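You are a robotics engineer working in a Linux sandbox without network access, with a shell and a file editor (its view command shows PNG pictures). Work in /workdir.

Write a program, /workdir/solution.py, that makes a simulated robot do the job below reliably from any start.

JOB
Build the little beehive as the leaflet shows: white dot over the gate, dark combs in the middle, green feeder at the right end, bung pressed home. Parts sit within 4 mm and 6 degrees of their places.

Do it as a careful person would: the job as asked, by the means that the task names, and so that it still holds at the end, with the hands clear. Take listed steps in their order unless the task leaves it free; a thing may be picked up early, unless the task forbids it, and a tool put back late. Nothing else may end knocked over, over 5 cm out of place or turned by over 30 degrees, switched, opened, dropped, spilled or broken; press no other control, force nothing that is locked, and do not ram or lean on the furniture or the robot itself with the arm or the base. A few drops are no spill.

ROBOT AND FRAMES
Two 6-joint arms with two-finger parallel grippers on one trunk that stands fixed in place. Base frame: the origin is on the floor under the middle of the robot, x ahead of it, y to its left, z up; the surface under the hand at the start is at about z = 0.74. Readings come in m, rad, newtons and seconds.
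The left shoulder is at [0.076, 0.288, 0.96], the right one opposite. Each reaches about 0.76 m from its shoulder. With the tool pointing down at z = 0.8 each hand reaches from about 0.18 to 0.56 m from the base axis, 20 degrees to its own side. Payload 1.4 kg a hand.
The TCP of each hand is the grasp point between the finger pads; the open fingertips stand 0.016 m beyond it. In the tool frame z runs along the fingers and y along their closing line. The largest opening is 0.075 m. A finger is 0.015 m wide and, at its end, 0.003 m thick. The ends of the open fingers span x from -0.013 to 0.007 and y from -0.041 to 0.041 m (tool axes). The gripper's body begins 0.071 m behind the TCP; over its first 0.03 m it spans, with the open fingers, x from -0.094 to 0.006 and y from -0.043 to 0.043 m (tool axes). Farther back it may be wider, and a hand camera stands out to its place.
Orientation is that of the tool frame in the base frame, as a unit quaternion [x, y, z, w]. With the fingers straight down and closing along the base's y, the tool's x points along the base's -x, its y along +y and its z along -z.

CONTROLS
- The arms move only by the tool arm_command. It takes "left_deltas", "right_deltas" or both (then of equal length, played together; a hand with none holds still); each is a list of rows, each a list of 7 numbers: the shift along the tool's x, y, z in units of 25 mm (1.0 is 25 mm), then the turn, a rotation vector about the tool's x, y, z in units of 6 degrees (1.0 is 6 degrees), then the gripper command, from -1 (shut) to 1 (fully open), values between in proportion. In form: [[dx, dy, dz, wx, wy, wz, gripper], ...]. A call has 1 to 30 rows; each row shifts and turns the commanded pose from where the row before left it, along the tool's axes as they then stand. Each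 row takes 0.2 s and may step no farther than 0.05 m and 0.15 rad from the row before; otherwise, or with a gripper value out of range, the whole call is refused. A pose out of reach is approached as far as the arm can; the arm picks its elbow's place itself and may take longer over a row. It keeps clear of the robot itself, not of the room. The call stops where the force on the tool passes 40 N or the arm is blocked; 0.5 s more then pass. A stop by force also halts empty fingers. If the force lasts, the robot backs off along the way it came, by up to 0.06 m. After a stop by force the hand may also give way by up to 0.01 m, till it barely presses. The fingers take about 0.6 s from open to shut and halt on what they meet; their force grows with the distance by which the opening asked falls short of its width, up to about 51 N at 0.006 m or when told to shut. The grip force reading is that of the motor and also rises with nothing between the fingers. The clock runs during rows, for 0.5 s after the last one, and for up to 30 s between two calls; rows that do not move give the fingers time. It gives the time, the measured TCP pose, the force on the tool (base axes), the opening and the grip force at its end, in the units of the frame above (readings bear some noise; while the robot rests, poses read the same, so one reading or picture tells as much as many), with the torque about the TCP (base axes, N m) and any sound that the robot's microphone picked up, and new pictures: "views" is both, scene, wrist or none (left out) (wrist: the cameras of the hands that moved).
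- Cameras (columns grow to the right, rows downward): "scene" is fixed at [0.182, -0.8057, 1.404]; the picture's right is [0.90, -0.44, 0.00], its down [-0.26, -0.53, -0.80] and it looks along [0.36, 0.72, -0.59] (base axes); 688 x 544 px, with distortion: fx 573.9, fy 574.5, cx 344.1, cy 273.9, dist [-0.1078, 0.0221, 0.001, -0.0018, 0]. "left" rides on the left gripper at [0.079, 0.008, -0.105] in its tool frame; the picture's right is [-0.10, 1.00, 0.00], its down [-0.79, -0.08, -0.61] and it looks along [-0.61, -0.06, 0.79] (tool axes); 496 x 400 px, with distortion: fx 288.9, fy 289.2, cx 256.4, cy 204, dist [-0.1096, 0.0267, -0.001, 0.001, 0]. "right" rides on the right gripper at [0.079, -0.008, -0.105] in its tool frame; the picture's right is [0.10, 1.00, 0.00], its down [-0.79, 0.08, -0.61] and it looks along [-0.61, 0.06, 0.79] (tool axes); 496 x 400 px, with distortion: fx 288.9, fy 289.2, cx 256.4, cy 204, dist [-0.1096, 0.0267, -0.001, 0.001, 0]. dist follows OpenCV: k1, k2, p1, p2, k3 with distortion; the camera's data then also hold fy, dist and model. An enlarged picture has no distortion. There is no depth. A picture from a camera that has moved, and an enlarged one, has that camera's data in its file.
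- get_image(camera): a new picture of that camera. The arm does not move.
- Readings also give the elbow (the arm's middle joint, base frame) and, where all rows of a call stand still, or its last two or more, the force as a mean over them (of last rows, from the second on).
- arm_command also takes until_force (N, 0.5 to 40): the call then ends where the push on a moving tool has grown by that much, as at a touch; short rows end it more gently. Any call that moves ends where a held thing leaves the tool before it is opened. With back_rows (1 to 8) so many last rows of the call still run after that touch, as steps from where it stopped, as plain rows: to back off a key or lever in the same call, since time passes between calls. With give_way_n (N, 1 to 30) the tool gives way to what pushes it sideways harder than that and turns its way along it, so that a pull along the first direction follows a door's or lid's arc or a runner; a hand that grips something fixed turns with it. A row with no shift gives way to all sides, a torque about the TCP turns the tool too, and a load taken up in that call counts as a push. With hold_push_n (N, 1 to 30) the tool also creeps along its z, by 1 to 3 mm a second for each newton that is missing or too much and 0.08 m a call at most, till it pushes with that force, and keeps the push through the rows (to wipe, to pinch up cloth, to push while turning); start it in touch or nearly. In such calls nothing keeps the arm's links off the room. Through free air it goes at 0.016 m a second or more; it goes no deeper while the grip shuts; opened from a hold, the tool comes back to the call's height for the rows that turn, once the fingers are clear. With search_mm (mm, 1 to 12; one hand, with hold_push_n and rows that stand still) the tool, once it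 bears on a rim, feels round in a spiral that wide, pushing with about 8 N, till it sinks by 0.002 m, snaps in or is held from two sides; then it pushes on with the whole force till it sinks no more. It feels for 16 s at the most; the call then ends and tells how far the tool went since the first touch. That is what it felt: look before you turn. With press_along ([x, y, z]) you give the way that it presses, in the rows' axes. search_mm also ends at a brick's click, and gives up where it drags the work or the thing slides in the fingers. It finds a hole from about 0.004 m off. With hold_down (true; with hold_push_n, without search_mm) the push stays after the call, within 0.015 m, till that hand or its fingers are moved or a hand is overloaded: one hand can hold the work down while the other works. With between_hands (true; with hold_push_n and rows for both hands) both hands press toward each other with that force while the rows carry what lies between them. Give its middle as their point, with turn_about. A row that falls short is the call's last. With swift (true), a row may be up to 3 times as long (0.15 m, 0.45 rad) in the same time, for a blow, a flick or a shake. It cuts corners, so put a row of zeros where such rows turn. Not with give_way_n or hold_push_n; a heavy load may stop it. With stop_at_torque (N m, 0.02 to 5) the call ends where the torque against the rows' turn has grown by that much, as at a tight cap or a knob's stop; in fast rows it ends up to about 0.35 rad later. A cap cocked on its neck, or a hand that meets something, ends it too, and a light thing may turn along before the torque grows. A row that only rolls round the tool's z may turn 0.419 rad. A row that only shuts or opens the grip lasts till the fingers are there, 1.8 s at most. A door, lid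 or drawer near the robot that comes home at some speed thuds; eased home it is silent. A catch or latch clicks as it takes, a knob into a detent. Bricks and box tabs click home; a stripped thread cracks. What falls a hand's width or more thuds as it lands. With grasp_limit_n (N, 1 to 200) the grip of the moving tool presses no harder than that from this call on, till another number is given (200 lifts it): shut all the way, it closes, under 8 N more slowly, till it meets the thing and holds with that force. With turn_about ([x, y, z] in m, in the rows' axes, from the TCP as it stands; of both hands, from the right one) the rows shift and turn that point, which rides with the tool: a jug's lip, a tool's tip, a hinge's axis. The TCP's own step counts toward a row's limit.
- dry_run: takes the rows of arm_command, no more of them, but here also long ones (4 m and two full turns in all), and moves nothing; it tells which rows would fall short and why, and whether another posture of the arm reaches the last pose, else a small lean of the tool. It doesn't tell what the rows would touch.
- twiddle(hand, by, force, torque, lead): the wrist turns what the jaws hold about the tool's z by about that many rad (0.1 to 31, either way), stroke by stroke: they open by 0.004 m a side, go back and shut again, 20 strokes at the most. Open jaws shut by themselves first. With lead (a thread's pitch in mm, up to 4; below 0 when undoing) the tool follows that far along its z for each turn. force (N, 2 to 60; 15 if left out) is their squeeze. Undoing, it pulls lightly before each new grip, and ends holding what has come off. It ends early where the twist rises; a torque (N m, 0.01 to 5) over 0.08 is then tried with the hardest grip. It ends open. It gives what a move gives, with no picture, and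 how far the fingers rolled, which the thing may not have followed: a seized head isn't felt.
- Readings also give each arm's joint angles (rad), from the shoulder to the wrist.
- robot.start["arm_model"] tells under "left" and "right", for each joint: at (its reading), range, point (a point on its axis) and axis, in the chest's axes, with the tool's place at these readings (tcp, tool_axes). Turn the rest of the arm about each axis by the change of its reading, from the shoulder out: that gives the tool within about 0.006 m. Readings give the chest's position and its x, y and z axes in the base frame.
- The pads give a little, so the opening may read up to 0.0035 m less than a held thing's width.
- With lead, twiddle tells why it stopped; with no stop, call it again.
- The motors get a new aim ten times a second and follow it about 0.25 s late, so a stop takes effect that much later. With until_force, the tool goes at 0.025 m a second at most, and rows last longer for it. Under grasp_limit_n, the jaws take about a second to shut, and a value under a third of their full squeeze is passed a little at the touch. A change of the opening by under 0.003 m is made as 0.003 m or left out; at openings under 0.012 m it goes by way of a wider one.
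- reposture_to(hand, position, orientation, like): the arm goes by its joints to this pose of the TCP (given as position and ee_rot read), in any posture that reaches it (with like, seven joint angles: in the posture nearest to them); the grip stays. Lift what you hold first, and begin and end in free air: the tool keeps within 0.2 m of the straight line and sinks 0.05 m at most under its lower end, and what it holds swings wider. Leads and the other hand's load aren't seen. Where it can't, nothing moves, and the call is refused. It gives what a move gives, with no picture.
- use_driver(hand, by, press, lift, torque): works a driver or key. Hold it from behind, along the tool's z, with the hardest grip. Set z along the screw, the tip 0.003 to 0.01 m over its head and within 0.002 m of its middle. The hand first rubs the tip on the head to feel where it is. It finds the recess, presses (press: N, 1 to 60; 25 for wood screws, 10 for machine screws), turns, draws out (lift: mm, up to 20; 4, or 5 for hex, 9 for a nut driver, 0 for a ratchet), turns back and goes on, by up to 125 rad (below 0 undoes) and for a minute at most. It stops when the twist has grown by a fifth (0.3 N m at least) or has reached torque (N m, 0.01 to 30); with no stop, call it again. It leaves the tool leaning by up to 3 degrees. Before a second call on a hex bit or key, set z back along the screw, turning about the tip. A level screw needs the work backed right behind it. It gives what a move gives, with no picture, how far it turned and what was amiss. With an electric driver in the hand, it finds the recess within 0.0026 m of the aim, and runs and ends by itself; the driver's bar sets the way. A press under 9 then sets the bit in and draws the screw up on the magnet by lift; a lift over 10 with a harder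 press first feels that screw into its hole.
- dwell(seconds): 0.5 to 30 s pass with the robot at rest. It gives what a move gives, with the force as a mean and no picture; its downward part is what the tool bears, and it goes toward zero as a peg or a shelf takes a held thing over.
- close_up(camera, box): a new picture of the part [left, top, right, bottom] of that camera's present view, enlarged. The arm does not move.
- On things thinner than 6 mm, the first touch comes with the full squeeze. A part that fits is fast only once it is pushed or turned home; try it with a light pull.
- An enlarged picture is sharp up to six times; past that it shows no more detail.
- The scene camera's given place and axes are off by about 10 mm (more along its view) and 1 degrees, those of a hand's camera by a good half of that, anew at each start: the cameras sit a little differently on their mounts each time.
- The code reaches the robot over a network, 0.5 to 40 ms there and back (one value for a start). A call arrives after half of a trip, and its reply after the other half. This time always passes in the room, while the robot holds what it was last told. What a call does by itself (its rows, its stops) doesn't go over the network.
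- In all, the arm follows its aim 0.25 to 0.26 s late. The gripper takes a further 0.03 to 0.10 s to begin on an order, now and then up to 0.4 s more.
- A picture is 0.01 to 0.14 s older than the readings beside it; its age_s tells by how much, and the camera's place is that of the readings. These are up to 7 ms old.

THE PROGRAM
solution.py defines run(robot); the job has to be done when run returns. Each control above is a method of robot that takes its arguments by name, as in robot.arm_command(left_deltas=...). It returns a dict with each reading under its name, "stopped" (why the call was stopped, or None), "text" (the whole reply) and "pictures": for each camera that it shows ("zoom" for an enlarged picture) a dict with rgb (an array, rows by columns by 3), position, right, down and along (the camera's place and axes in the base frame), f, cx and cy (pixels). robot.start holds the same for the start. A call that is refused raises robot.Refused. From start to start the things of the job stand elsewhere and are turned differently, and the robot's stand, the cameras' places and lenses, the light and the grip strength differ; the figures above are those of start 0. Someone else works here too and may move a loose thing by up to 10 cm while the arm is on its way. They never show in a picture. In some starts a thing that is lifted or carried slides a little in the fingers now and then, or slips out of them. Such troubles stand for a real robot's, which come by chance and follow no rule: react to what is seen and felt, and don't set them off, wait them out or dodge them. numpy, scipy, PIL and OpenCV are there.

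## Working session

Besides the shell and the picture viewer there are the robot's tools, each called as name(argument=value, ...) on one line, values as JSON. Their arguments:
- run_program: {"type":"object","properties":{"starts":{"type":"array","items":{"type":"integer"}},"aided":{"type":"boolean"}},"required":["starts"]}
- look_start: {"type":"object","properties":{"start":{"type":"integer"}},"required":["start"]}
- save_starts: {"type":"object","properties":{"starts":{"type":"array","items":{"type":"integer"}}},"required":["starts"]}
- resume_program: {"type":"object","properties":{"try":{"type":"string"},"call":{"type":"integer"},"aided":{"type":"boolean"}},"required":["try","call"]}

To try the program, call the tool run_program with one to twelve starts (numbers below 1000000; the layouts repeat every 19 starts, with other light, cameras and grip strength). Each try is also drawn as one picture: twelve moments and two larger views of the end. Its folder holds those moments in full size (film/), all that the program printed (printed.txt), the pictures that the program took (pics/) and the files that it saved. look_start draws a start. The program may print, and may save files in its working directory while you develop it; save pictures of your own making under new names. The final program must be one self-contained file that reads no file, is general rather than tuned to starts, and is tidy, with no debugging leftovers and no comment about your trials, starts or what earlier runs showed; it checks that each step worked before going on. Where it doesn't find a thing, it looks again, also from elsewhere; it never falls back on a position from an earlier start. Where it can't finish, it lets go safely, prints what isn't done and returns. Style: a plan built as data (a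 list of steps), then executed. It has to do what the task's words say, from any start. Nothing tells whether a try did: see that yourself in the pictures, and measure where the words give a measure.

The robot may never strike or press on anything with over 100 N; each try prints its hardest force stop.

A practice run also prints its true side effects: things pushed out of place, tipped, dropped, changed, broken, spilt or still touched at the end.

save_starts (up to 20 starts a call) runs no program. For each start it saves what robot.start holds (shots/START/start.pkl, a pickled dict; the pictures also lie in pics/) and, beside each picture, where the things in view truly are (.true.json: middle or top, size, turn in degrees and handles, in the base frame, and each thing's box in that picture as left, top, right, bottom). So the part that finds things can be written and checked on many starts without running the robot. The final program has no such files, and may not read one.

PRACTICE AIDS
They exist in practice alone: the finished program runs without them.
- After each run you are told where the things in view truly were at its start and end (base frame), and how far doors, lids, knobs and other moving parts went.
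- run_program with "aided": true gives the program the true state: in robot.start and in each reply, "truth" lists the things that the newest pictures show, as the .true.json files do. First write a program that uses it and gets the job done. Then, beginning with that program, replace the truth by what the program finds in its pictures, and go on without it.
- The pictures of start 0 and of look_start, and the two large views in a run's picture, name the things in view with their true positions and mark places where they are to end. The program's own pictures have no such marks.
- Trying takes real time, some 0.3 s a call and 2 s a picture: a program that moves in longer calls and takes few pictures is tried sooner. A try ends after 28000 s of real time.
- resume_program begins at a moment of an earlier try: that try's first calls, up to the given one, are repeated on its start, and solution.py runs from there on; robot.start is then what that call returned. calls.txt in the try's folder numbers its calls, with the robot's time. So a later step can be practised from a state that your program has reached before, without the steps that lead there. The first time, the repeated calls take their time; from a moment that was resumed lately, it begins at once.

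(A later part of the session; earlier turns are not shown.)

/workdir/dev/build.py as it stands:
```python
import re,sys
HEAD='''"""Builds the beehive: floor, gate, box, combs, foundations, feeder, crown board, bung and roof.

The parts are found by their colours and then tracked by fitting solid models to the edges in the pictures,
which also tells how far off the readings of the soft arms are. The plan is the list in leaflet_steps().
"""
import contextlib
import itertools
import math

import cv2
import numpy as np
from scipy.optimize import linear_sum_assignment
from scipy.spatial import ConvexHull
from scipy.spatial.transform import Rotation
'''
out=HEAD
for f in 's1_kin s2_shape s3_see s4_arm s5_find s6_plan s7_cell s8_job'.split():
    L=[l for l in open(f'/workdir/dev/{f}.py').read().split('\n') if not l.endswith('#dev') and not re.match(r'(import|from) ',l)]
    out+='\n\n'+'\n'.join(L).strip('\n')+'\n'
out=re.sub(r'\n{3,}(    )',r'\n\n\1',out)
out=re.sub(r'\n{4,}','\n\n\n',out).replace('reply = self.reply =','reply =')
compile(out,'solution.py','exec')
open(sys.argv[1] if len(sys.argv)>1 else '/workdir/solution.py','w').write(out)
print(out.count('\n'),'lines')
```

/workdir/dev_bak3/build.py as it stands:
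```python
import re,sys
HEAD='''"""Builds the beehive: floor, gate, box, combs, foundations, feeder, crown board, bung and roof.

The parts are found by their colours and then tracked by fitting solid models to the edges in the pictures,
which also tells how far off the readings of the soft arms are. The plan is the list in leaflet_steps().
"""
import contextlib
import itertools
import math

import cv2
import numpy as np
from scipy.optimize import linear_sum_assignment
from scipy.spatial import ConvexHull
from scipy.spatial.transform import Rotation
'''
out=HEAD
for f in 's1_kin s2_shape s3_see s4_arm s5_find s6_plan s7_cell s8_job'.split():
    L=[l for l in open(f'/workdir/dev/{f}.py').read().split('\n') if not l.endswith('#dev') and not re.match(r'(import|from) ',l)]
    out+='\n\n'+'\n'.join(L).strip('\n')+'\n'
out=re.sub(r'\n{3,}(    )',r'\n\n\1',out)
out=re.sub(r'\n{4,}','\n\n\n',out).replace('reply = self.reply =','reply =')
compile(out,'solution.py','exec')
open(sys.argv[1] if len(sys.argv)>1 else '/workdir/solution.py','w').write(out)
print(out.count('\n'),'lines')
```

View /workdir/shots/16/pics/000_scene.png

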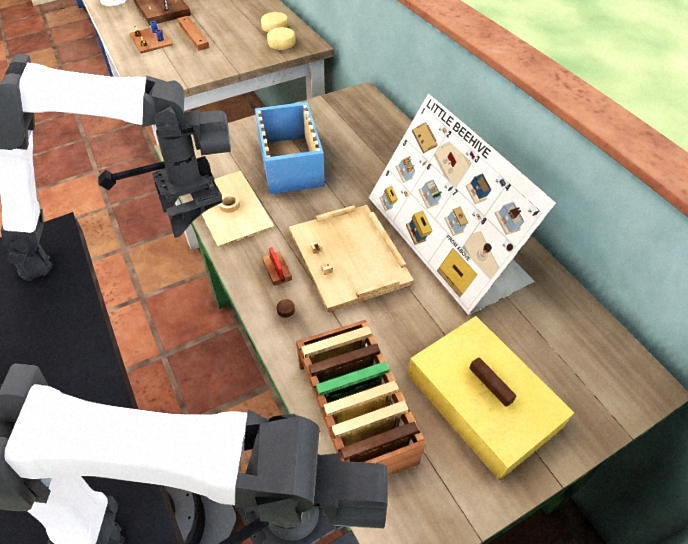

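```bash
cd /workdir/dev; wc -l s*.py lab.py fake.py build.py; cat s8_job.py
```

```text
   172 s1_kin.py
   176 s2_shape.py
   376 s3_see.py
   310 s4_arm.py
   126 s5_find.py
   437 s6_plan.py
   281 s7_cell.py
   384 s8_job.py
     7 sh.py
    14 sheet.py
    16 st.py
    98 lab.py
    48 fake.py
    25 build.py
  2470 total
from s7_cell import *  #dev

# ---------------------------------------------------------------- the job


class Mouth:
    """A tight spot, met `height` above the seat by the part's section at `level`. All in mm."""

    def __init__(self, height, within, level=0, aside=(0, 0)):
        self.height, self.within, self.key = height / 1000, within, pose((0, 0, level / 1000))
        self.aside = np.array(aside) / 1000


class Step:
    """Put a part of this name on the one named `on`, at this place (mm), by way of these tight spots.

    A part that is `guided` is set down with a light push, and one that `snaps` is then pressed home.
    One that `covers` shuts in those before it.
    """

    def __init__(self, name, on=None, place=(0, 0, 0), mouths=(), guided=True, snaps=False, covers=False):
        self.name, self.on, self.place, self.mouths = name, on, pose(np.array(place) / 1000), mouths
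        self.guided, self.snaps, self.covers = guided, snaps, covers
        self.play = spread((0.6, 0.6, 2.5), (1.5, 1.5, 0.6)) if guided else spread((2.5, 2.5, 0.7), (0.4, 0.4, 1.5))
        self.part, self.rounds, self.failures, self.accepted = None, 0, 0, False


def slot(name, k):
    return Step(name, "box", (34 * (k - 3.5), 0, 11.3), [Mouth(86, (2.0, 1.5)), Mouth(13.5, (1.5, 0.5), level=85)])


def leaflet_steps():
    return [Step("floor"),
            Step("gate", "floor", (0, -68, 18.5), [Mouth(17.5, (0.6, 1.0))]),
            Step("box", "floor", (0, 17.3, 17.7), [Mouth(18, (1.2, 0.8), aside=(0, 1.7))], covers=True),
            slot("comb", 3), slot("comb", 4),
            slot("foundation", 1), slot("foundation", 2), slot("foundation", 5),
            slot("feeder", 6),
            Step("crown board", "box", (0, 0, 110), [Mouth(0, (0.8, 0.8))], guided=False, covers=True),
            Step("bung", "crown board", (0, 0, 10.5), [Mouth(14, (0.8, 0.8))], snaps=True),
            Step("roof", "box", (0, 0, 98), [Mouth(21, (1.2, 1.2)), Mouth(0, (0.8, 0.8))], guided=False, covers=True)]


HOVER = 0.007
RETRIES = np.array([(0, 0), (0, 0), (0, 1), (0, -1), (1, 0), (-1, 0)]) * 0.001
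LOOSE = (3, 3, 5, 2.5, 2.5, 2.5)
FINGERTIP = pose((0.0069, 0, 0.016))
PUSHES = (19, 21, 23, 25, 27, 29)
MOST_ROUNDS = 12


class Builder(Cell):
    """Carries out the steps."""

    def __init__(self, robot, steps):
        super().__init__(robot)
        self.steps, self.site, self.sliding, self.grasp = steps, None, False, None

    def holder(self):
        return next((arm for arm in self.arms.values() if arm.held), None)

    def check_grip(self, arm):
        if arm.gap < 0.003:
            raise Mishap(f"the {arm.held.name} slipped out")

    def carry(self, arm, T):
        """Takes the held part to a pose."""
        self.travel(arm, T @ inv(arm.held.local), self.sliding)
        self.check_grip(arm)

    # ------------------------------------------------------------ taking and leaving

    def close_on(self, arm, part, g, G):
        """Goes down over a grasp and shuts the fingers."""
        arm.settle(raised(part.T @ G, 0.04), LOOSE, tries=3)
        arm.glide(part.T @ G)
        miss = arm.settle(part.T @ G, (2.5, 1.5, 1.8, 2, 2, 2), tries=5)
        self.note("at grasp", miss_of(arm.T, part.T @ G))  #dev
        if miss > 3:
            raise Mishap(f"the fingers did not get to the {part.name}")
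        arm.grip(0.0)
        self.note("gap", arm.gap)  #dev
        if not -0.005 < arm.gap - part.kind.width[g] < 0.006:
            self.doubt(part, spread(4, 3))
            raise Mishap(f"the fingers missed the {part.name}")

    def hold(self, arm, part):
        if part.parent not in self.arms.values():
            part.haunts.append((part.parent, part.local))
        part.attach(arm)
        arm.held = part
        self.belief.reset(part, self.in_hand(arm, 2.5, 2.5))
        arm.unsettle(spread(1.5, 0.4))

    def take(self, part, hand, g, skew):
        arm, kind, support = self.arms[hand], part.kind, part.parent
        self.park(self.arms[OTHER[hand]])
        pivot = pose(kind.G[g, :3, 3])
        G = pivot @ flat(0, 0, 0, skew) @ inv(pivot) @ kind.G[g]
        self.grasp, arm.opening = (part, hand, g), OPEN if skew else kind.opening[g]
        self.travel(arm, raised(part.T @ G, 0.04))
        self.look(arm, part)
        self.close_on(arm, part, g, G)
        self.hold(arm, part)
        self.sliding = kind.slide[g]
        if skew:
            part.local = inv(kind.G[g])
            self.doubt(part, spread((14, 1, 2), (0, 0, 8)))
            arm.relax(arm.q)
            self.look(arm, part)
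        if support is not None:
            self.doubt(support.line()[-1], FLAT)
        if not self.sliding:
            arm.servo.bear(kind.weight)
            arm.glide(raised(arm.T, kind.rise))
            self.check_grip(arm)
            self.look(arm, part)

    def let_go(self, arm, q, play, support=None):
        part = arm.held
        arm.relax(q)
        self.check_grip(arm)
        arm.grip(min(arm.gap + play, OPEN))
        part.attach(support)
        arm.held, self.sliding = None, False
        if support is None:
            part.T = flat(*part.T[:2, 3], TABLE_Z, yaw_of(part.T))
        self.belief.reset(part, 16 * FLAT if support is None else spread(3, 2))
        arm.unsettle(spread(1.5, 0.4))

    def back_off(self, arm):
        """Draws the hand up, as far as the arm reaches."""
        for height in (0.045, 0.03, 0.02):
            if arm.joints_for(raised(arm.T, height))[1] > 0:
                return arm.glide(raised(arm.T, height), learn=False)

    def pass_over(self, part, station, hand, g):
        giver, arm, kind = self.holder(), self.arms[hand], part.kind
        self.park(arm)
        self.carry(giver, station)
        giver.settle(station, (6, 6, 6, 2, 2, 3), part.local, tries=3)
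        self.look(giver, part)
        self.grasp, arm.opening = (part, hand, g), kind.opening[g]
        self.travel(arm, raised(part.T @ kind.G[g], 0.04))
        self.look(arm, part)
        self.close_on(arm, part, g, kind.G[g])
        giver.held = None
        self.hold(arm, part)
        giver.relax(giver.q)
        arm.relax(arm.q, kind.weight)
        giver.grip(kind.opening[g] + 0.01)
        self.back_off(giver)
        self.park(giver)
        self.check_grip(arm)
        self.look(arm, part)

    def set_down(self, part, station):
        """Puts the held part on the table."""
        arm = self.holder()
        if self.sliding:
            self.carry(arm, raised(station, 0.002))
            arm.settle(station, (5, 5, 9, 5, 5, 2), part.local, tries=3)
        else:
            self.carry(arm, raised(station, 0.025))
            self.look(arm, part)
            arm.settle(raised(station, 0.02), (4, 4, 6, 1.5, 1.5, 2), part.local, tries=4)
            arm.glide(raised(station, -0.004) @ inv(part.local), 0.006, learn=False)
        self.let_go(arm, arm.q, 0.02)
        self.back_off(arm)
        self.look(arm, part)

    # ------------------------------------------------------------ fitting parts together

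    def enter(self, part, support, place, mouth):
        """Aims the held part at a tight spot by sight, and dips it in."""
        arm = self.holder()

        def height():
            return (part.T @ mouth.key - support.T @ place @ mouth.key)[2, 3] - mouth.height

        for shift in RETRIES:
            entry = shifted(place, np.r_[mouth.aside + shift, mouth.height])
            if abs(height() - HOVER) > 0.005:
                arm.glide(support.T @ raised(entry, HOVER + 0.001) @ inv(part.local), 0.008, learn=False)
            for _ in range(3):
                self.look(arm, part, support)
                before = arm.q
                off = arm.settle(support.T @ entry @ mouth.key, mouth.within + (3, 1.1, 1.1, 0.7), part.local @ mouth.key, hover=HOVER)
                self.note("aimed", np.array([off]), twist(support.T @ entry @ mouth.key, part.T @ mouth.key), part, support)  #dev
                if np.abs(arm.q - before).max() < 0.025 and off < 1.5:
                    break
            q, above = arm.q, height()
            for depth in (0.008, 0.017):
                arm.dip(q, part.local @ mouth.key, above + depth)
                self.check_grip(arm)
                self.note("dipped", twist(support.T @ entry @ mouth.key, part.T @ mouth.key), part, support)  #dev
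                if height() < (-0.005 if mouth.height else 0.0):
                    return
            if not mouth.height and height() < 0.002:
                return
        raise Mishap(f"the {part.name} does not go in")

    def seat(self, part, step, support, place):
        """Brings the held part over its place, passes it through the tight spots, and sets it down."""
        arm, over = self.holder(), raised(place, part.kind.rise + 0.006)
        self.carry(arm, support.T @ over)
        part.haunts.append((support, place))
        if part.kind.rise > step.mouths[0].height + 0.015:
            self.look(arm, part, support)
            arm.settle(support.T @ over, (3, 3, 6, 1.5, 1.5, 1.5), part.local, tries=3)
        for mouth in step.mouths:
            self.enter(part, support, place, mouth)
        q = arm.q
        if step.guided:
            arm.glide(support.T @ place @ inv(part.local), 0.005, learn=False)
            q = arm.joints_for(support.T @ place @ inv(part.local))[0]
            self.note("down", twist(support.T @ place, part.T), part, support)  #dev
            arm.press(2.0, q)
            self.note("pressed", twist(support.T @ place, part.T), part, support)  #dev
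        self.doubt(support.line()[-1], FLAT)
        self.let_go(arm, q, 0.008, support)
        part.local = place @ nudge(step.play @ np.linalg.solve(step.play + spread(1.5, 0.8), twist(place, part.local)))
        self.belief.reset(part, step.play)
        self.back_off(arm)
        self.look(arm, part, support)
        self.note("left", twist(support.T @ place, part.T), part, support)  #dev

    def press_home(self, part):
        """Presses on a part's top with the shut fingertips, harder at each call, and listens for its snap."""
        cost = self.planner.picking(part, part.T[None])[0]
        h, g = np.unravel_index(cost.argmin(), cost.shape)
        arm = self.arms[HANDS[h]]
        self.park(self.arms[OTHER[arm.side]])
        self.grasp, arm.opening = (part, arm.side, g), 0.0
        touch = pose(part.shape.hi[2] * UP, part.kind.G[g, :3, :3]) @ pose((0.002, 0, 0))
        self.travel(arm, raised(part.T @ touch @ inv(FINGERTIP), 0.015))
        self.look(arm, part, part.parent)
        off = arm.settle(part.T @ touch, (2, 2, 3, 4, 4, 4), FINGERTIP, hover=HOVER)
        self.note("over", off, miss_of(arm.T @ FINGERTIP, part.T @ touch))  #dev
        if off > 2:
            raise Mishap(f"the fingers did not get to the {part.name}")
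        arm.dip(arm.q, FINGERTIP, (arm.T @ FINGERTIP - part.T @ touch)[2, 3] + 0.006)
        q, self.heard = arm.q, ""
        self.note("touch", miss_of(arm.T @ FINGERTIP, part.T @ touch), part, part.parent)  #dev
        try:
            arm.push(PUSHES[part.pushes], q)
        finally:
            part.pushes += 1
            part.snapped = "snap" in self.heard or part.pushes == len(PUSHES)
        self.note("push", miss_of(arm.T @ FINGERTIP, part.T @ touch), part, part.parent)  #dev
        arm.relax(q)
        self.doubt(part.parent, 4 * FLAT)
        self.back_off(arm)
        self.look(arm, part, part.parent)

    # ------------------------------------------------------------ working through the steps

    def choose_site(self):
        pool, places, jobs = list(self.parts), {None: np.eye(4)}, []
        for step in self.steps:
            step.part = next(part for part in pool if part.name == step.name)
            pool.remove(step.part)
            places[step.name] = places[step.on] @ step.place
            jobs.append((step.part, places[step.name]))
        self.site = self.planner.site(jobs)

    def goal(self, step):
        return self.site if step.on is None else self.part(step.on).T @ step.place

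    def placed(self, step):
        part = step.part
        if part not in self.parts or part.parent in self.arms.values():
            return False
        if step.on is None:
            return len(self.group(part)) > 1 or (np.array(gap(self.site, part.T)) < (0.015, 0.1)).all()
        length, angle = min(gap(goal, part.T)[::-1] for goal in part.kind.copies(self.goal(step)))[::-1]
        step.accepted = (length < (0.0033 if step.accepted or step.guided or step.rounds > 3 else 0.0023)
                         and angle < math.radians(14 if part.kind.round else 4))
        return step.accepted

    def done(self, step):
        return self.placed(step) and (step.part.snapped or not step.snaps)

    def due(self):
        """The step to work on: that of the part in hand, or else the first one that is open and not shut in."""
        first = max([k for k, step in enumerate(self.steps) if step.covers and self.done(step)], default=0)
        open_steps = [step for step in self.steps[first:] if not self.done(step)]
        return next(iter([step for step in self.steps if step.part.parent in self.arms.values()] + open_steps), None)

    def advance(self, step):
        """Plans a part's way to its place, and carries it out up to where the part is next put down."""
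        part = step.part
        if self.placed(step):
            return self.press_home(part)
        moves = self.planner.route(part, self.goal(step), self.holder() is not None and step.failures % 3 == 2)
        self.note("route", part, moves)  #dev
        if moves is None:
            raise Mishap(f"the {part.name} is out of reach")
        for move in moves:
            if move[0] == "take":
                self.take(part, *move[1:])
            elif move[0] == "pass":
                self.pass_over(part, *move[1:])
            elif move is moves[-1] and step.on is not None:
                support = self.part(step.on)
                places = part.kind.copies(step.place)
                return self.seat(part, step, support, min(places, key=lambda place: gap(support.T @ place, move[1])[1]))
            else:
                return self.set_down(part, move[1])

    def recover(self, mishap):
        """Gets the hands clear after a mishap, and notes what has to be sought."""
        if self.grasp and not isinstance(mishap, Astray):
            self.planner.shun(*self.grasp)
        self.grasp = None
        for arm in sorted(self.arms.values(), key=lambda arm: arm.held is not None):
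            part = arm.held
            if part and arm.gap < 0.003:
                self.lose(part)
                arm.held, self.sliding = None, False
                arm.servo.bear(0.0)
            elif part and self.sliding:
                self.let_go(arm, arm.q, 0.02)
            if not arm.held and not arm.opening:
                arm.grip(min(max(arm.gap, 0.016) + 0.014, OPEN))
            for _ in range(3):
                if self.planner.clearance(arm) < 0.012:
                    self.back_off(arm)
        if isinstance(mishap, Astray) and mishap.part in self.parts and mishap.part.parent not in self.arms.values():
            self.lose(mishap.part)

    def build(self):
        """Works on till all steps are done or one has failed too often."""
        mishap, step, setbacks = None, None, 0
        while setbacks < 40:
            try:
                if mishap:
                    self.recover(mishap)
                mishap = None
                self.search()
                if any(part.name != "leaflet" for part in self.lost):
                    return
                if self.site is None:
                    self.planner.map_table()
                    self.choose_site()
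                step = self.due()
                if step is None or step.rounds == MOST_ROUNDS:
                    return
                step.rounds += 1
                self.keep()  #dev
                self.advance(step)
            except (Mishap, self.robot.Refused) as error:
                self.note("MISHAP", error)  #dev
                mishap, setbacks = error, setbacks + 1
                if step:
                    step.failures += 1

    def keep(self):  #dev
        pass  #dev

    def finish(self):
        """Puts down what is still held, draws the hands back, and tells what is not done."""
        for _ in range(4):
            try:
                arm = self.holder()
                if arm:
                    self.set_down(arm.held, self.planner.refuge(arm))
                for arm in self.arms.values():
                    self.park(arm)
                break
            except (Mishap, self.robot.Refused) as error:
                with contextlib.suppress(Mishap, self.robot.Refused):
                    self.recover(error)
        for part in self.lost:
            print(f"Not found: the {part.name}")
        undone = [step.name for step in self.steps if not self.done(step)]
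        print("Not done: " + ", ".join(undone) if undone else "The beehive is built.")


def run(robot):
    builder = Builder(robot, leaflet_steps())
    builder.survey()
    builder.build()
    builder.finish()
```

```bash
cd /workdir/dev; cat s6_plan.py
```

```text
from s5_find import *  #dev

# ---------------------------------------------------------------- the parts, and how to hold them

LEANS = (12, 25, 35, 45, 54, 62, 70)
ROUND = range(0, 360, 20)
LIFT, SLIDE = False, True
TIP = (3, 0, 12)


def hand_spheres(opening):
    """Centres and radii of spheres that cover a hand."""
    body = [(-44, 0, -120, 33), (-44, 0, -165, 36), (-44, 0, -225, 42), (10, 0, -114, 10), (35, 0, -114, 10), (60, 0, -114, 11)]
    body += [(x, y, z, 8) for x, z in ((85.5, -106.5), (88.5, -123.5), (78.5, -116.5), (95.5, -113.5)) for y in (-12, 12)]
    body += [(x, y, -78, 17) for x in (-82, -44, -7) for y in (-29, 0, 29)]
    finger = [(-55, 13, -50, 9), (0, 13, -50, 9), (-38, 8, -30, 6.5), (2, 8, -30, 6.5)]
    tip = [(-22, 3.3, -12, 3.3), (5, 3.3, -12, 3.3), (-13, 2.5, 0, 2.5), (5, 2.5, 0, 2.5), (-3.5, 1.5, 14, 1.5), (5.4, 1.5, 14, 1.5)]
    rows = np.array(body + [(x, s * (y + 500 * opening), z, r) for x, y, z, r in finger + tip for s in (-1, 1)]) / 1000
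    return rows[:, :3], rows[:, 3]


CENTRES, RADII = hand_spheres(0)
FINGERS = CENTRES[:, 2] > -0.06
RADII, COUNTS = RADII + np.where(FINGERS, -0.003, 0.002), np.where(FINGERS, 2.0, 1.0)


def distances(P, bodies, far=0.07):
    """How far points are from the nearest body, up to `far`."""
    flat_P = P.reshape(-1, 3)
    d = np.full(len(flat_P), far)
    low = np.nonzero(flat_P[:, 2] < max([apply(b.T, b.shape.corners)[:, 2].max() for b in bodies] + [-9]) + far)[0]
    x, y, z = flat_P[low].T.copy()
    for body in bodies:
        box = apply(body.T, body.shape.corners)
        (x0, y0, z0), (x1, y1, z1) = box.min(0) - far, box.max(0) + far
        near = low[(x > x0) & (x < x1) & (y > y0) & (y < y1) & (z > z0) & (z < z1)]
        for chunk in np.array_split(near, len(near) // 20000 + 1) if len(near) else ():
            d[chunk] = np.minimum(d[chunk], body.shape.depth(apply(inv(body.T), flat_P[chunk])))
    return d.reshape(P.shape[:-1])


def carried(T, P):
    """Points (..., n, 3) that ride on poses (..., 4, 4)."""
    return P @ np.swapaxes(T[..., :3, :3], -1, -2) + T[..., None, :3, 3]


def raised(T, height):
    T = T.copy()
    T[..., 2, 3] += height
    return T


def crowding(clear):
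    """The cost of passing this close to something."""
    return np.where(clear < 0, np.inf, 2.5 * np.maximum(1 - clear / 0.014, 0) ** 2)


class Kind:
    """A sort of part: its shape, how many ways round it looks the same, its weight, and its grasps.

    Each spot is (point, headings, width, opening, cost, whether the part may only be slid), in mm and degrees;
    `pad` is the point between the fingers that goes there.
    """

    def __init__(self, shape, turns=1, weight=0.0, rise=0.03, spots=(), pad=(0, 0, 0), passable=False, skews=()):
        self.shape, self.turns, self.weight, self.rise, self.skews = shape, turns, weight, rise, skews
        self.round = turns > 2
        size = shape.hi - shape.lo
        grid = [np.linspace(a, b, int(n / 0.022) + 2) for a, b, n in zip(shape.lo, shape.hi, size)]
        P = np.stack(np.meshgrid(*grid), -1).reshape(-1, 3)
        self.skin = P[((P == shape.lo) | (P == shape.hi)).any(1)]
        rows = [(pose(np.array(point) / 1000, tool_axes(*np.radians([heading, lean]))) @ pose(np.array(pad) / -1000),
                 width / 1000, opening / 1000, cost + (lean / 48) ** 2, slide)
                for point, headings, width, opening, cost, slide in spots for heading in headings for lean in LEANS]
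        if rows:
            G, width, opening, cost, slide = (np.array(column) for column in zip(*rows))
            spheres = np.array([hand_spheres(each)[0] for each in opening])
            P = carried(G, spheres)
            own = np.min([distances(P + UP * h, [Body("", shape, np.eye(4))]) for h in (0, 0.02, 0.045)], 0) - RADII
            cost = cost + crowding(own[:, ~FINGERS].min(1))
            ok = np.isfinite(cost)
            self.G, self.width, self.opening, self.cost, self.slide, self.spheres, P = (
                each[ok] for each in (G, width, opening, cost, slide, spheres, P))
            apart = np.array([(np.linalg.norm(p[:, None] - P[:, None], axis=3) - RADII - RADII[:, None]).min((1, 2))
                              for p in P]) if passable else None
            self.clash = None if apart is None else crowding(0.5 * (apart - 0.016))

    def unlike(self, G):
        """How far each grasp is from this one."""
        return ((self.G - G) ** 2).sum((1, 2)) / 0.05 + ((self.G - G)[:, :3, 3] ** 2).sum(1) / 0.02 ** 2

    def nearest(self, G):
        return self.unlike(G).argmin()

    def copies(self, T):
        """The poses in which the part looks the same."""
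        return np.array([T @ flat(0, 0, 0, 2 * math.pi * k / self.turns) for k in range(self.turns)])


def frame_kind(shape):
    spots = [((0, y, 99), (h,), 18, 31, (y / 36) ** 2, LIFT)
             for h in (90, -90) for y in np.sign(h) * np.array([-42, -28, -14, 0, 20])]
    return Kind(shape, 2, 0.8, 0.11, spots, passable=True)


def make_kinds():
    posts = [((x, -68, 36), (0, 90, 180, 270), 20, 42, 0, LIFT) for x in (-34, 34)]
    rails = [((x, 96.6, 36), (0, 180), 11, 34, 1, SLIDE) for x in (-70, 0, 70)]
    rails += [((x, y, 36), (90, 270), 11, 34, 1, SLIDE) for x in (-124.8, 124.8) for y in (-15, 50)]
    walls = [((x, y, 100), (0, 180), 14, 40, (x / 40) ** 2, LIFT) for x in (-68, -34, 0, 34, 68) for y in (-66, 66)]
    walls += [((x, y, 98), (90, 270), 14, 40, 3 + abs(y) / 20, LIFT) for x in (-111, 111) for y in (-30, 0, 30)]
    handle = [((x, 0, 85), (0, 180), 20, 46, (x / 30) ** 2, LIFT) for x in (-32, -16, 0, 16, 32)]
    handle += [((x, 0, 93), (0, 180), 20, 46, 0, SLIDE) for x in (-24, 0, 24)]
    return {
        "floor": Kind(floor_shape(), 1, 3.5, 0.025, posts + rails),
        "gate": Kind(gate_shape(), 2, 0.2, 0.035, [((x, 0, 36), (0, 180), 8, 32, abs(x) / 8, LIFT) for x in (-12, 0, 12)]),
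        "box": Kind(box_shape(), 1, 3.6, 0.05, walls),
        "comb": frame_kind(frame_shape(DARK, 9)),
        "foundation": frame_kind(frame_shape(PINE, 1)),
        "feeder": frame_kind(feeder_shape()),
        "crown board": Kind(crown_shape(), 2, 1.3, 0.03, [((0, 0, 15), ROUND, 52, 75, 0, LIFT)], TIP),
        "bung": Kind(bung_shape(), len(ROUND), 0.2, 0.04, [((0, 0, 22), ROUND, 38, 64, 0, LIFT)], TIP),
        "roof": Kind(roof_shape(), 2, 3.5, 0.075, handle, passable=True, skews=(15, 28, 40, 50)),
        "frame": Kind(any_frame_shape(), 2),
        "rack": Kind(rack_shape(), 2), "gate block": Kind(holder_shape(), 2), "leaflet": Kind(leaflet_shape())}


class Part(Body):
    def __init__(self, name, kind, T):
        super().__init__(name, kind.shape, T)
        self.kind, self.snapped, self.pushes, self.haunts = kind, False, 0, []
        self.sureness = 0.0 if name in ("floor", "box") else np.inf  # that it is not the other way round


# ---------------------------------------------------------------- planning

HANDS = tuple(SIDE)
REGRASP, HANDOVER = 9.0, 6.0


def spacing(T, shape, bodies):
    """The least gap, seen from above, between a shape's outline at poses (..., 4, 4) and the bodies' outlines."""
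    mine = carried(T, shape.corners)[..., :2]
    least = np.full(T.shape[:-2], 1.0)
    for body in bodies:
        theirs = apply(body.T, body.shape.corners)[:, :2]
        axes = np.concatenate([np.broadcast_to(body.T[:2, :3], T[..., :2, :3].shape), T[..., :2, :3]], -1)
        axes = axes / np.maximum(np.linalg.norm(axes, axis=-2, keepdims=True), 0.3)
        a, b = mine @ axes, theirs @ axes
        apart = np.maximum(a.min(-2) - b.max(-2), b.min(-2) - a.max(-2))
        least = np.minimum(least, np.where(np.linalg.norm(axes, axis=-2) > 0.9, apart, -1).max(-1))
    return least


def level_poses(x, y, z, yaw):
    x, y, z, yaw = np.broadcast_arrays(x, y, z, yaw)
    T = np.tile(np.eye(4), x.shape + (1, 1))
    T[..., 0, 0], T[..., 0, 1], T[..., 1, 0], T[..., 1, 1] = np.cos(yaw), -np.sin(yaw), np.sin(yaw), np.cos(yaw)
    T[..., :3, 3] = np.stack([x, y, z], -1)
    return T


class Planner:
    """Chooses grasps, resting places on the way and the hive's site, from what the arms can reach."""

    def __init__(self, arms, room, parts):
        self.arms, self.room, self.parts, self.rng = arms, room, parts, np.random.default_rng(0)
        self.table, self.shunned = None, {}

    def map_table(self):
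        self.table = ConvexHull(np.vstack([apply(part.T, part.shape.corners)[:, :2] for part in self.parts])).equations

    def others(self, part):
        """The parts that stay behind when this one is taken."""
        return [other for other in self.parts if part not in other.line() and not isinstance(other.line()[-1], Arm)]

    def on_table(self, T, shape):
        """Whether the shape keeps to the area that the things stood on at first, which is surely table."""
        P = carried(T, shape.corners)[..., :2]
        return (P @ self.table[:, :2].T + self.table[:, 2]).max((-1, -2)) < 0.02

    def holding(self, kind, stations, bodies, rise, itself=(), spheres=None):
        """The cost [station, hand, grasp] of holding a part at each station, and of lifting it straight up."""
        T = (stations[:, None] if stations.ndim == 3 else stations) @ kind.G
        cost, above = np.empty((len(T), 2, len(kind.G))), raised(T, np.where(kind.slide, 0.03, max(rise, 0.04)))
        for h, hand in enumerate(HANDS):
            margin = self.arms[hand].joints_for(T)[1]
            ok = margin > 0.07
            margin[ok] = np.minimum(margin[ok], self.arms[hand].joints_for(above[ok])[1] + 0.02)
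            cost[:, h] = np.where(margin > 0.07, 3 * np.maximum(1 - margin / 0.3, 0) ** 2, np.inf)
        s, g = np.nonzero(np.isfinite(cost).any(1))
        P = carried(T[s, g], kind.spheres[g] if spheres is None else spheres)
        d = np.minimum(distances(P, bodies), distances(P + 0.035 * UP, bodies))
        d = np.minimum(d, distances(P, itself) + np.where(FINGERS, -0.002, 0.008))
        cost[s, :, g] += crowding(((d - RADII) * COUNTS).min(1))[:, None]
        return cost + kind.cost / 2

    def slidable(self, start, stations, shape, bodies):
        """Whether a part can be slid straight from its pose to each station."""
        t = np.linspace(0.15, 0.85, 6)[:, None]
        turn = wrap(np.arctan2(stations[:, 1, 0], stations[:, 0, 0]) - yaw_of(start))
        p = start[:3, 3] + t[..., None] * (stations[:, :3, 3] - start[:3, 3])
        way = level_poses(p[..., 0], p[..., 1], TABLE_Z, yaw_of(start) + t * turn)
        return (spacing(way, shape, bodies) > min(0.004, spacing(start, shape, bodies))).all(0)

    def picking(self, part, starts):
        """The cost [hand, grasp] of taking a part, and the turn by which the closing fingers are to set it straight."""
        kind, others = part.kind, self.others(part)
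        cost = self.holding(kind, starts, others + self.room, kind.rise).min(0)
        skew = np.zeros(cost.shape)
        for angle in np.radians([s * a for a in kind.skews for s in (-1, 1)]):
            turned = np.array([[start @ pose(p) @ flat(0, 0, 0, angle) @ pose(-p) for p in kind.G[:, :3, 3]] for start in starts])
            wide = self.holding(kind, turned, others + self.room, kind.rise, [part], hand_spheres(OPEN)[0])
            room = spacing(turned, kind.shape, others)[:, None]
            wide = (wide + np.where(room > -0.012, 200 * np.maximum(0.008 - room, 0), np.inf)).min(0) + 2 + 6 * abs(angle)
            cost, skew = np.minimum(cost, wide), np.where(wide < cost, angle, skew)
        return cost + self.shunned.get(part, 0.0), skew

    def shun(self, part, hand, g):
        """Makes a grasp that failed, and those much like it, less attractive."""
        alike = np.exp(-part.kind.unlike(part.kind.G[g]))
        self.shunned[part] = self.shunned.get(part, 0.0) + 2.5 * np.outer(np.array(HANDS) == hand, alike)

    def table_stations(self, part, count):
        """Free places on the table near a part, upright."""
        n = 6000
        x, y = (part.T[:2, 3] + self.rng.normal(size=(n, 2)) * self.rng.uniform(0.02, 0.16, (n, 1))).T
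        T = level_poses(x, y, TABLE_Z, self.rng.uniform(0, 2 * math.pi, n))
        return T[self.on_table(T, part.shape) & (spacing(T, part.shape, self.others(part)) > 0.02)][:count]

    def air_stations(self, part):
        """Places between the two arms where a part may change hands."""
        T = level_poses(*np.meshgrid((0.35, 0.4, 0.45), (-0.06, 0, 0.06), (0.87, 0.92, 0.96), np.radians(range(0, 360, 20))))
        T = T.reshape(-1, 4, 4)
        return T[distances(carried(T, part.kind.skin), self.others(part) + self.room).min(1) > 0.04]

    def ways(self, part, starts, far):
        """All ways of coming to hold a part: rounds of (cost [hand, grasp], the moves that lead to each)."""
        kind, others = part.kind, self.others(part)
        if isinstance(part.parent, Arm):
            cost = np.full((2, len(kind.G)), np.inf)
            cost[HANDS.index(part.parent.side), kind.nearest(inv(part.local))] = 0.0
            rounds = [(cost, lambda h, g: [])]
        else:
            cost, skew = self.picking(part, starts)
            rounds = [(cost, lambda h, g: [("take", HANDS[h], g, skew[h, g])])]
        if not far:
            return rounds
        table = self.table_stations(part, 260)
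        at_table = self.holding(kind, table, others + self.room, kind.rise)
        stuck = np.where(kind.slide & ~self.slidable(part.T, table, kind.shape, others)[:, None], np.inf, 0)[:, None]
        moved = 8 * np.linalg.norm(table[:, :2, 3] - part.T[:2, 3], axis=1)

        def regrasp(cost, moves, extra):
            down = (cost + at_table + extra).reshape(len(table), -1)
            up = (down.min(1) + moved + REGRASP)[:, None, None] + at_table

            def trace(h, g):
                s = up[:, h, g].argmin()
                return moves(*np.unravel_index(down[s].argmin(), cost.shape)) + [("put", table[s]), ("take", HANDS[h], g, 0)]
            return up.min(0), trace

        def handover(cost, moves):
            across = (cost + at_air)[:, ::-1, :, None] + kind.clash + at_air[:, :, None, :] + HANDOVER

            def trace(h, g):
                s, first = np.unravel_index(across[:, h, :, g].argmin(), across[:, h, :, g].shape)
                return moves(1 - h, first) + [("pass", air[s], HANDS[h], g)]
            return across.min((0, 2)), trace

        if len(table):
            rounds.append(regrasp(*rounds[0], stuck))
            rounds.append(regrasp(*rounds[1], 0.0))
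        if kind.clash is not None:
            air = self.air_stations(part)
            at_air = self.holding(kind, air, others + self.room, 0.0) + np.where(kind.slide, np.inf, 0)
            rounds += [handover(*each) for each in rounds] if len(air) else []
        return rounds

    def route(self, part, goal, afresh=False):
        """The cheapest list of moves that brings a part to its goal, or None; `afresh` asks for another grasp."""
        kind, others = part.kind, self.others(part)
        goals = kind.copies(goal)
        placing = self.holding(kind, goals, others + self.room, kind.rise, spheres=hand_spheres(kind.width.max())[0])
        placing += np.where(kind.slide & (goal[2, 3] > TABLE_Z + 0.005), np.inf, 0)
        stuck = np.where(kind.slide & ~self.slidable(part.T, goals, kind.shape, others)[:, None], np.inf, 0)[:, None]
        for far in (False, True):
            rounds = self.ways(part, part.T[None], far)
            total = np.array([cost + placing + (stuck if k == 0 else 0) for k, (cost, _) in enumerate(rounds)])
            total[0] += 30 * afresh
            if total.min() < (np.inf if far else REGRASP):
                k, s, h, g = np.unravel_index(total.argmin(), total.shape)
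                self.last = total.min()  #dev
                return rounds[k][1](h, g) + [("put", goals[s])]
        return None

    def site(self, jobs):
        """Where to build: the pose of the floor from which all (part, place on the floor) are easiest to do."""
        floor = jobs[0][0]
        x, y, yaw = self.rng.uniform((0.42, -0.15, -math.pi), (0.76, 0.3, math.pi), (200000, 3)).T
        sites = level_poses(x, y, TABLE_Z, yaw)
        sites = sites[self.on_table(sites, floor.shape)]
        sites = np.concatenate([floor.T[None], sites[spacing(sites, floor.shape, self.others(floor)) > 0.008][:2500]])
        ways = [[cost for cost, _ in self.ways(part, part.kind.copies(part.T), not part.kind.round)] for part, _ in jobs]
        for count in (60, 1):
            sites = sites[np.argsort(self.toil(sites, jobs, ways, count == 1))[:count]]
        return sites[0]

    def toil(self, sites, jobs, ways, hindered):
        """The cost of building at each site; `hindered` counts in how the hive there hinders taking the parts."""
        floor = jobs[0][0]
        built, waiting = [], self.others(floor)
        total = 3 * np.maximum(1 - spacing(sites, floor.shape, waiting) / 0.03, 0) ** 2
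        for (part, place), (direct, *roundabout) in zip(jobs, ways):
            kind, waiting = part.kind, [other for other in waiting if other is not part]
            roundabout = np.minimum(np.min(roundabout + [direct + 30], 0), 60.0)
            if part is floor:
                stuck = kind.slide & ~self.slidable(part.T, sites, kind.shape, waiting)[:, None]
                direct = direct + np.where(stuck, np.inf, 0)[:, None]
            elif hindered:
                P = carried(np.linalg.inv(sites)[:, None] @ part.T @ kind.G, kind.spheres)
                free, direct = direct.min(), direct + crowding(((distances(P, built) - RADII) * COUNTS).min(-1))[:, None]
                roundabout = roundabout + np.minimum(direct.min((1, 2), keepdims=True), 99) - min(free, 99)
            inside = crowding((distances(carried(place @ kind.G, kind.spheres), built) - RADII)[:, ~FINGERS].min(1))
            placing = self.holding(kind, sites @ place, waiting + self.room, kind.rise) + inside
            placing += np.where(kind.slide & (part is not floor), np.inf, 0)
            stays = (sites == part.T).all((1, 2))
            total += np.where(stays, 0.0, np.minimum((np.minimum(direct, roundabout) + placing).min((1, 2)), 200))
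            built.append(Body("", part.shape, place))
            self.detail = (self.detail if len(built) > 1 else []) + [total.copy()]  #dev
        self.best, self.detail = total.min(), np.diff(np.array(self.detail)[:, total.argmin()], prepend=0)  #dev
        return total

    def figure(self, arm, q):
        """Centres and radii of spheres that cover an arm at joint readings (..., 6)."""
        centres, radii = hand_spheres(arm.gap if arm.held else max(arm.gap, arm.opening))
        elbow, wrist = np.moveaxis(arm.joints_at(q)[..., 1:3, :], -2, 0)
        forearm = np.stack([elbow + t * (wrist - elbow) for t in (0, 0.25, 0.5, 0.75, 1)], -2)
        return np.concatenate([carried(arm.pose_at(q), centres), forearm], -2), np.r_[radii, np.full(5, 0.055)]

    def clearance(self, arm):
        """How far a hand, with what it holds, is from the things on the table."""
        P, radii = self.figure(arm, arm.q)
        if arm.held:
            P, radii = np.r_[P, apply(arm.held.T, arm.held.kind.skin)], np.r_[radii, np.zeros(len(arm.held.kind.skin))]
        return (distances(P, self.others(arm.held) + self.room[:1]) - radii).min()

    def refuge(self, arm):
        """The nearest place on the table where the hand can put down what it holds."""
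        part = arm.held
        table = self.table_stations(part, 260)
        cost = self.holding(part.kind, table, self.others(part) + self.room, 0.0)
        cost = cost[:, HANDS.index(arm.side), part.kind.nearest(inv(part.local))]
        if not np.isfinite(cost).any():
            raise Mishap(f"no room for the {part.name}")
        return table[(cost + 8 * np.linalg.norm(table[:, :2, 3] - part.T[:2, 3], axis=1)).argmin()]

    def parking(self, arm, eye):
        """Joint readings at which an arm is out of the way, and hides little of the table from the scene camera."""
        side = SIDE[arm.side]
        T = np.array([pose(shoulder(arm.side) + [r * math.cos(a), r * math.sin(a), z], tool_axes(a + roll, lean))
                      for a in side * np.radians([15, 35, 55, 75, 95]) for r in (0.22, 0.28) for z in (0.0, 0.05)
                      for lean in (0.1, 0.4) for roll in (-1.2, 0, 1.2)])
        q, margin = arm.joints_for(T)
        P, radii = self.figure(arm, q)
        rays = unit(np.pad(pixels((0.3, -0.45), (0.9, 0.6), 0.04).reshape(-1, 2), ((0, 0), (0, 1))) + TABLE_Z * UP - eye)
        aside = ((P - eye) ** 2).sum(-1)[..., None] - ((P - eye) @ rays.T) ** 2
        hidden = (aside < (radii[:, None] + 0.01) ** 2).any(1).mean(1)
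        clear = (distances(P, self.room) - radii).min(1)
        return q[(hidden + 0.012 * np.abs(q[:, [0, 5]]).sum(1) + (margin < 0.15) + (clear < 0.02)).argmin()]

    def path(self, arm, goal, slide=False):
        """Joint readings, one a row, that lead to the goal's clear of everything, keeping a held part level."""
        held, start = arm.held, arm.q
        bodies = self.others(held) + self.room + self.arms[OTHER[arm.side]].bodies()
        other = self.arms[OTHER[arm.side]].held
        bodies += [] if other in (None, held) else [other]
        ends = arm.pose_at(np.array([start, goal]))
        ups = held.local[:3, 2] if held else None
        t = np.linspace(0, 4, 33)
        hats = np.maximum(1 - np.abs(t[:, None] - np.arange(5)), 0)

        def trace(knots):
            """Knots (..., 3, 6) hold the progress, a shift, a turn and a lean, on top of the straight way in joints."""
            u = hats[:, 1:4] @ knots[..., :1] + hats[:, 4:]
            bump = hats[:, 1:4] @ knots[..., 1:]
            T = arm.pose_at(start + u * (goal - start))
            if held:
                want = unit((1 - u) * (ends[0, :3, :3] @ ups) + u * (ends[1, :3, :3] @ ups))
                turn = Rotation.from_rotvec(np.cross(T[..., :3, :3] @ ups, want).reshape(-1, 3))
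                T[..., :3, :3] = turn.as_matrix().reshape(T[..., :3, :3].shape) @ T[..., :3, :3]
            else:
                T[..., :3, :3] = T[..., :3, :3] @ Rotation.from_rotvec(bump.reshape(-1, 5)[:, 4:] * [0, 1, 0]).as_matrix().reshape(T[..., :3, :3].shape)
            T[..., :3, :3] = level_poses(0, 0, 0, bump[..., 3])[..., :3, :3] @ T[..., :3, :3]
            T[..., :3, 3] += bump[..., :3]
            if slide:
                T[..., 2, 3] = ends[0, 2, 3] + u[..., 0] * (ends[1, 2, 3] - ends[0, 2, 3])
            q, margin = arm.joints_for(T)
            P, radii = self.figure(arm, q)
            clear = (distances(P, bodies) - radii).min(-1)
            if held:
                skin = carried(T @ held.local, held.kind.skin)
                clear = np.minimum(clear, distances(skin, [b for b in bodies if not (slide and b is self.room[0])]).min(-1))
            steps = np.linalg.norm(np.diff(T[..., :3, 3], axis=-2), axis=-1) + 0.12 * np.abs(np.diff(q, axis=-2)).max(-1)
            gone = np.pad(np.cumsum(steps, -1), [(0, 0)] * (steps.ndim - 1) + [(1, 0)])
            slope = 0.0 if slide else 0.2
            need = np.minimum(clear[..., :1] + slope * gone, clear[..., -1:] + slope * (gone[..., -1:] - gone))
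            need = np.minimum(need - 0.003, 0.003 if slide else 0.016)
            reach = np.minimum(0.05, np.minimum(margin[..., :1], margin[..., -1:]) - 0.01)
            wrong = np.maximum(need - clear, 0) + 0.2 * np.maximum(reach - margin, 0) + np.maximum(steps.max(-1) - 0.09, 0)[..., None]
            near = (np.maximum(1 - clear[..., 1:] / 0.035, 0) ** 2 * steps).sum(-1)
            return gone[..., -1] + 4 * near + 60 * wrong.sum(-1), wrong.max(-1), q, gone, clear

        best = np.zeros((3, 6))
        best[:, 0] = (0.25, 0.5, 0.75)
        cost, wrong, q, gone, clear = trace(best)
        sigma = np.array([0.15, 0.05, 0.05, 0.05, 0.2, 0.2]) * (0.4 if slide else 1.0)
        for attempt in range(14):
            if wrong <= 0 and (cost < 1.35 * gone[-1] or attempt >= 4):
                break
            scale = self.rng.uniform(0.1, 1.0 if attempt % 4 < 2 else 0.4, (40, 1, 1))
            knots = best + sigma * scale * (self.rng.normal(size=(40, 3, 6)) + self.rng.normal(size=(40, 1, 6)))
            if attempt == 0:
                knots[:20, :, 0] = (0.02, 0.5, 0.98)
                knots[:20, :, 3] = np.linspace(0.02, 0.17, 20)[:, None]
                knots[:20:2, :, [1, 2, 4, 5]] = 0
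            knots[..., 0] = np.clip(knots[..., 0], 0, 1)
            tried = trace(knots)
            k = tried[0].argmin()
            if tried[0][k] < cost:
                best, (cost, wrong, q, gone, clear) = knots[k], (each[k] for each in tried)
        if wrong > 0.004:
            raise Mishap("no free way")
        pace = np.minimum(np.clip(0.9 * clear, 0.014, 0.045), 0.012 + 0.35 * np.minimum(gone, gone[-1] - gone))
        rows = np.r_[0, np.cumsum(np.diff(gone) / pace[1:] + 1e-9)]
        at = np.linspace(0, rows[-1], int(rows[-1]) + 3)[1:]
        return np.stack([np.interp(at, rows, each) for each in q.T], -1)
```

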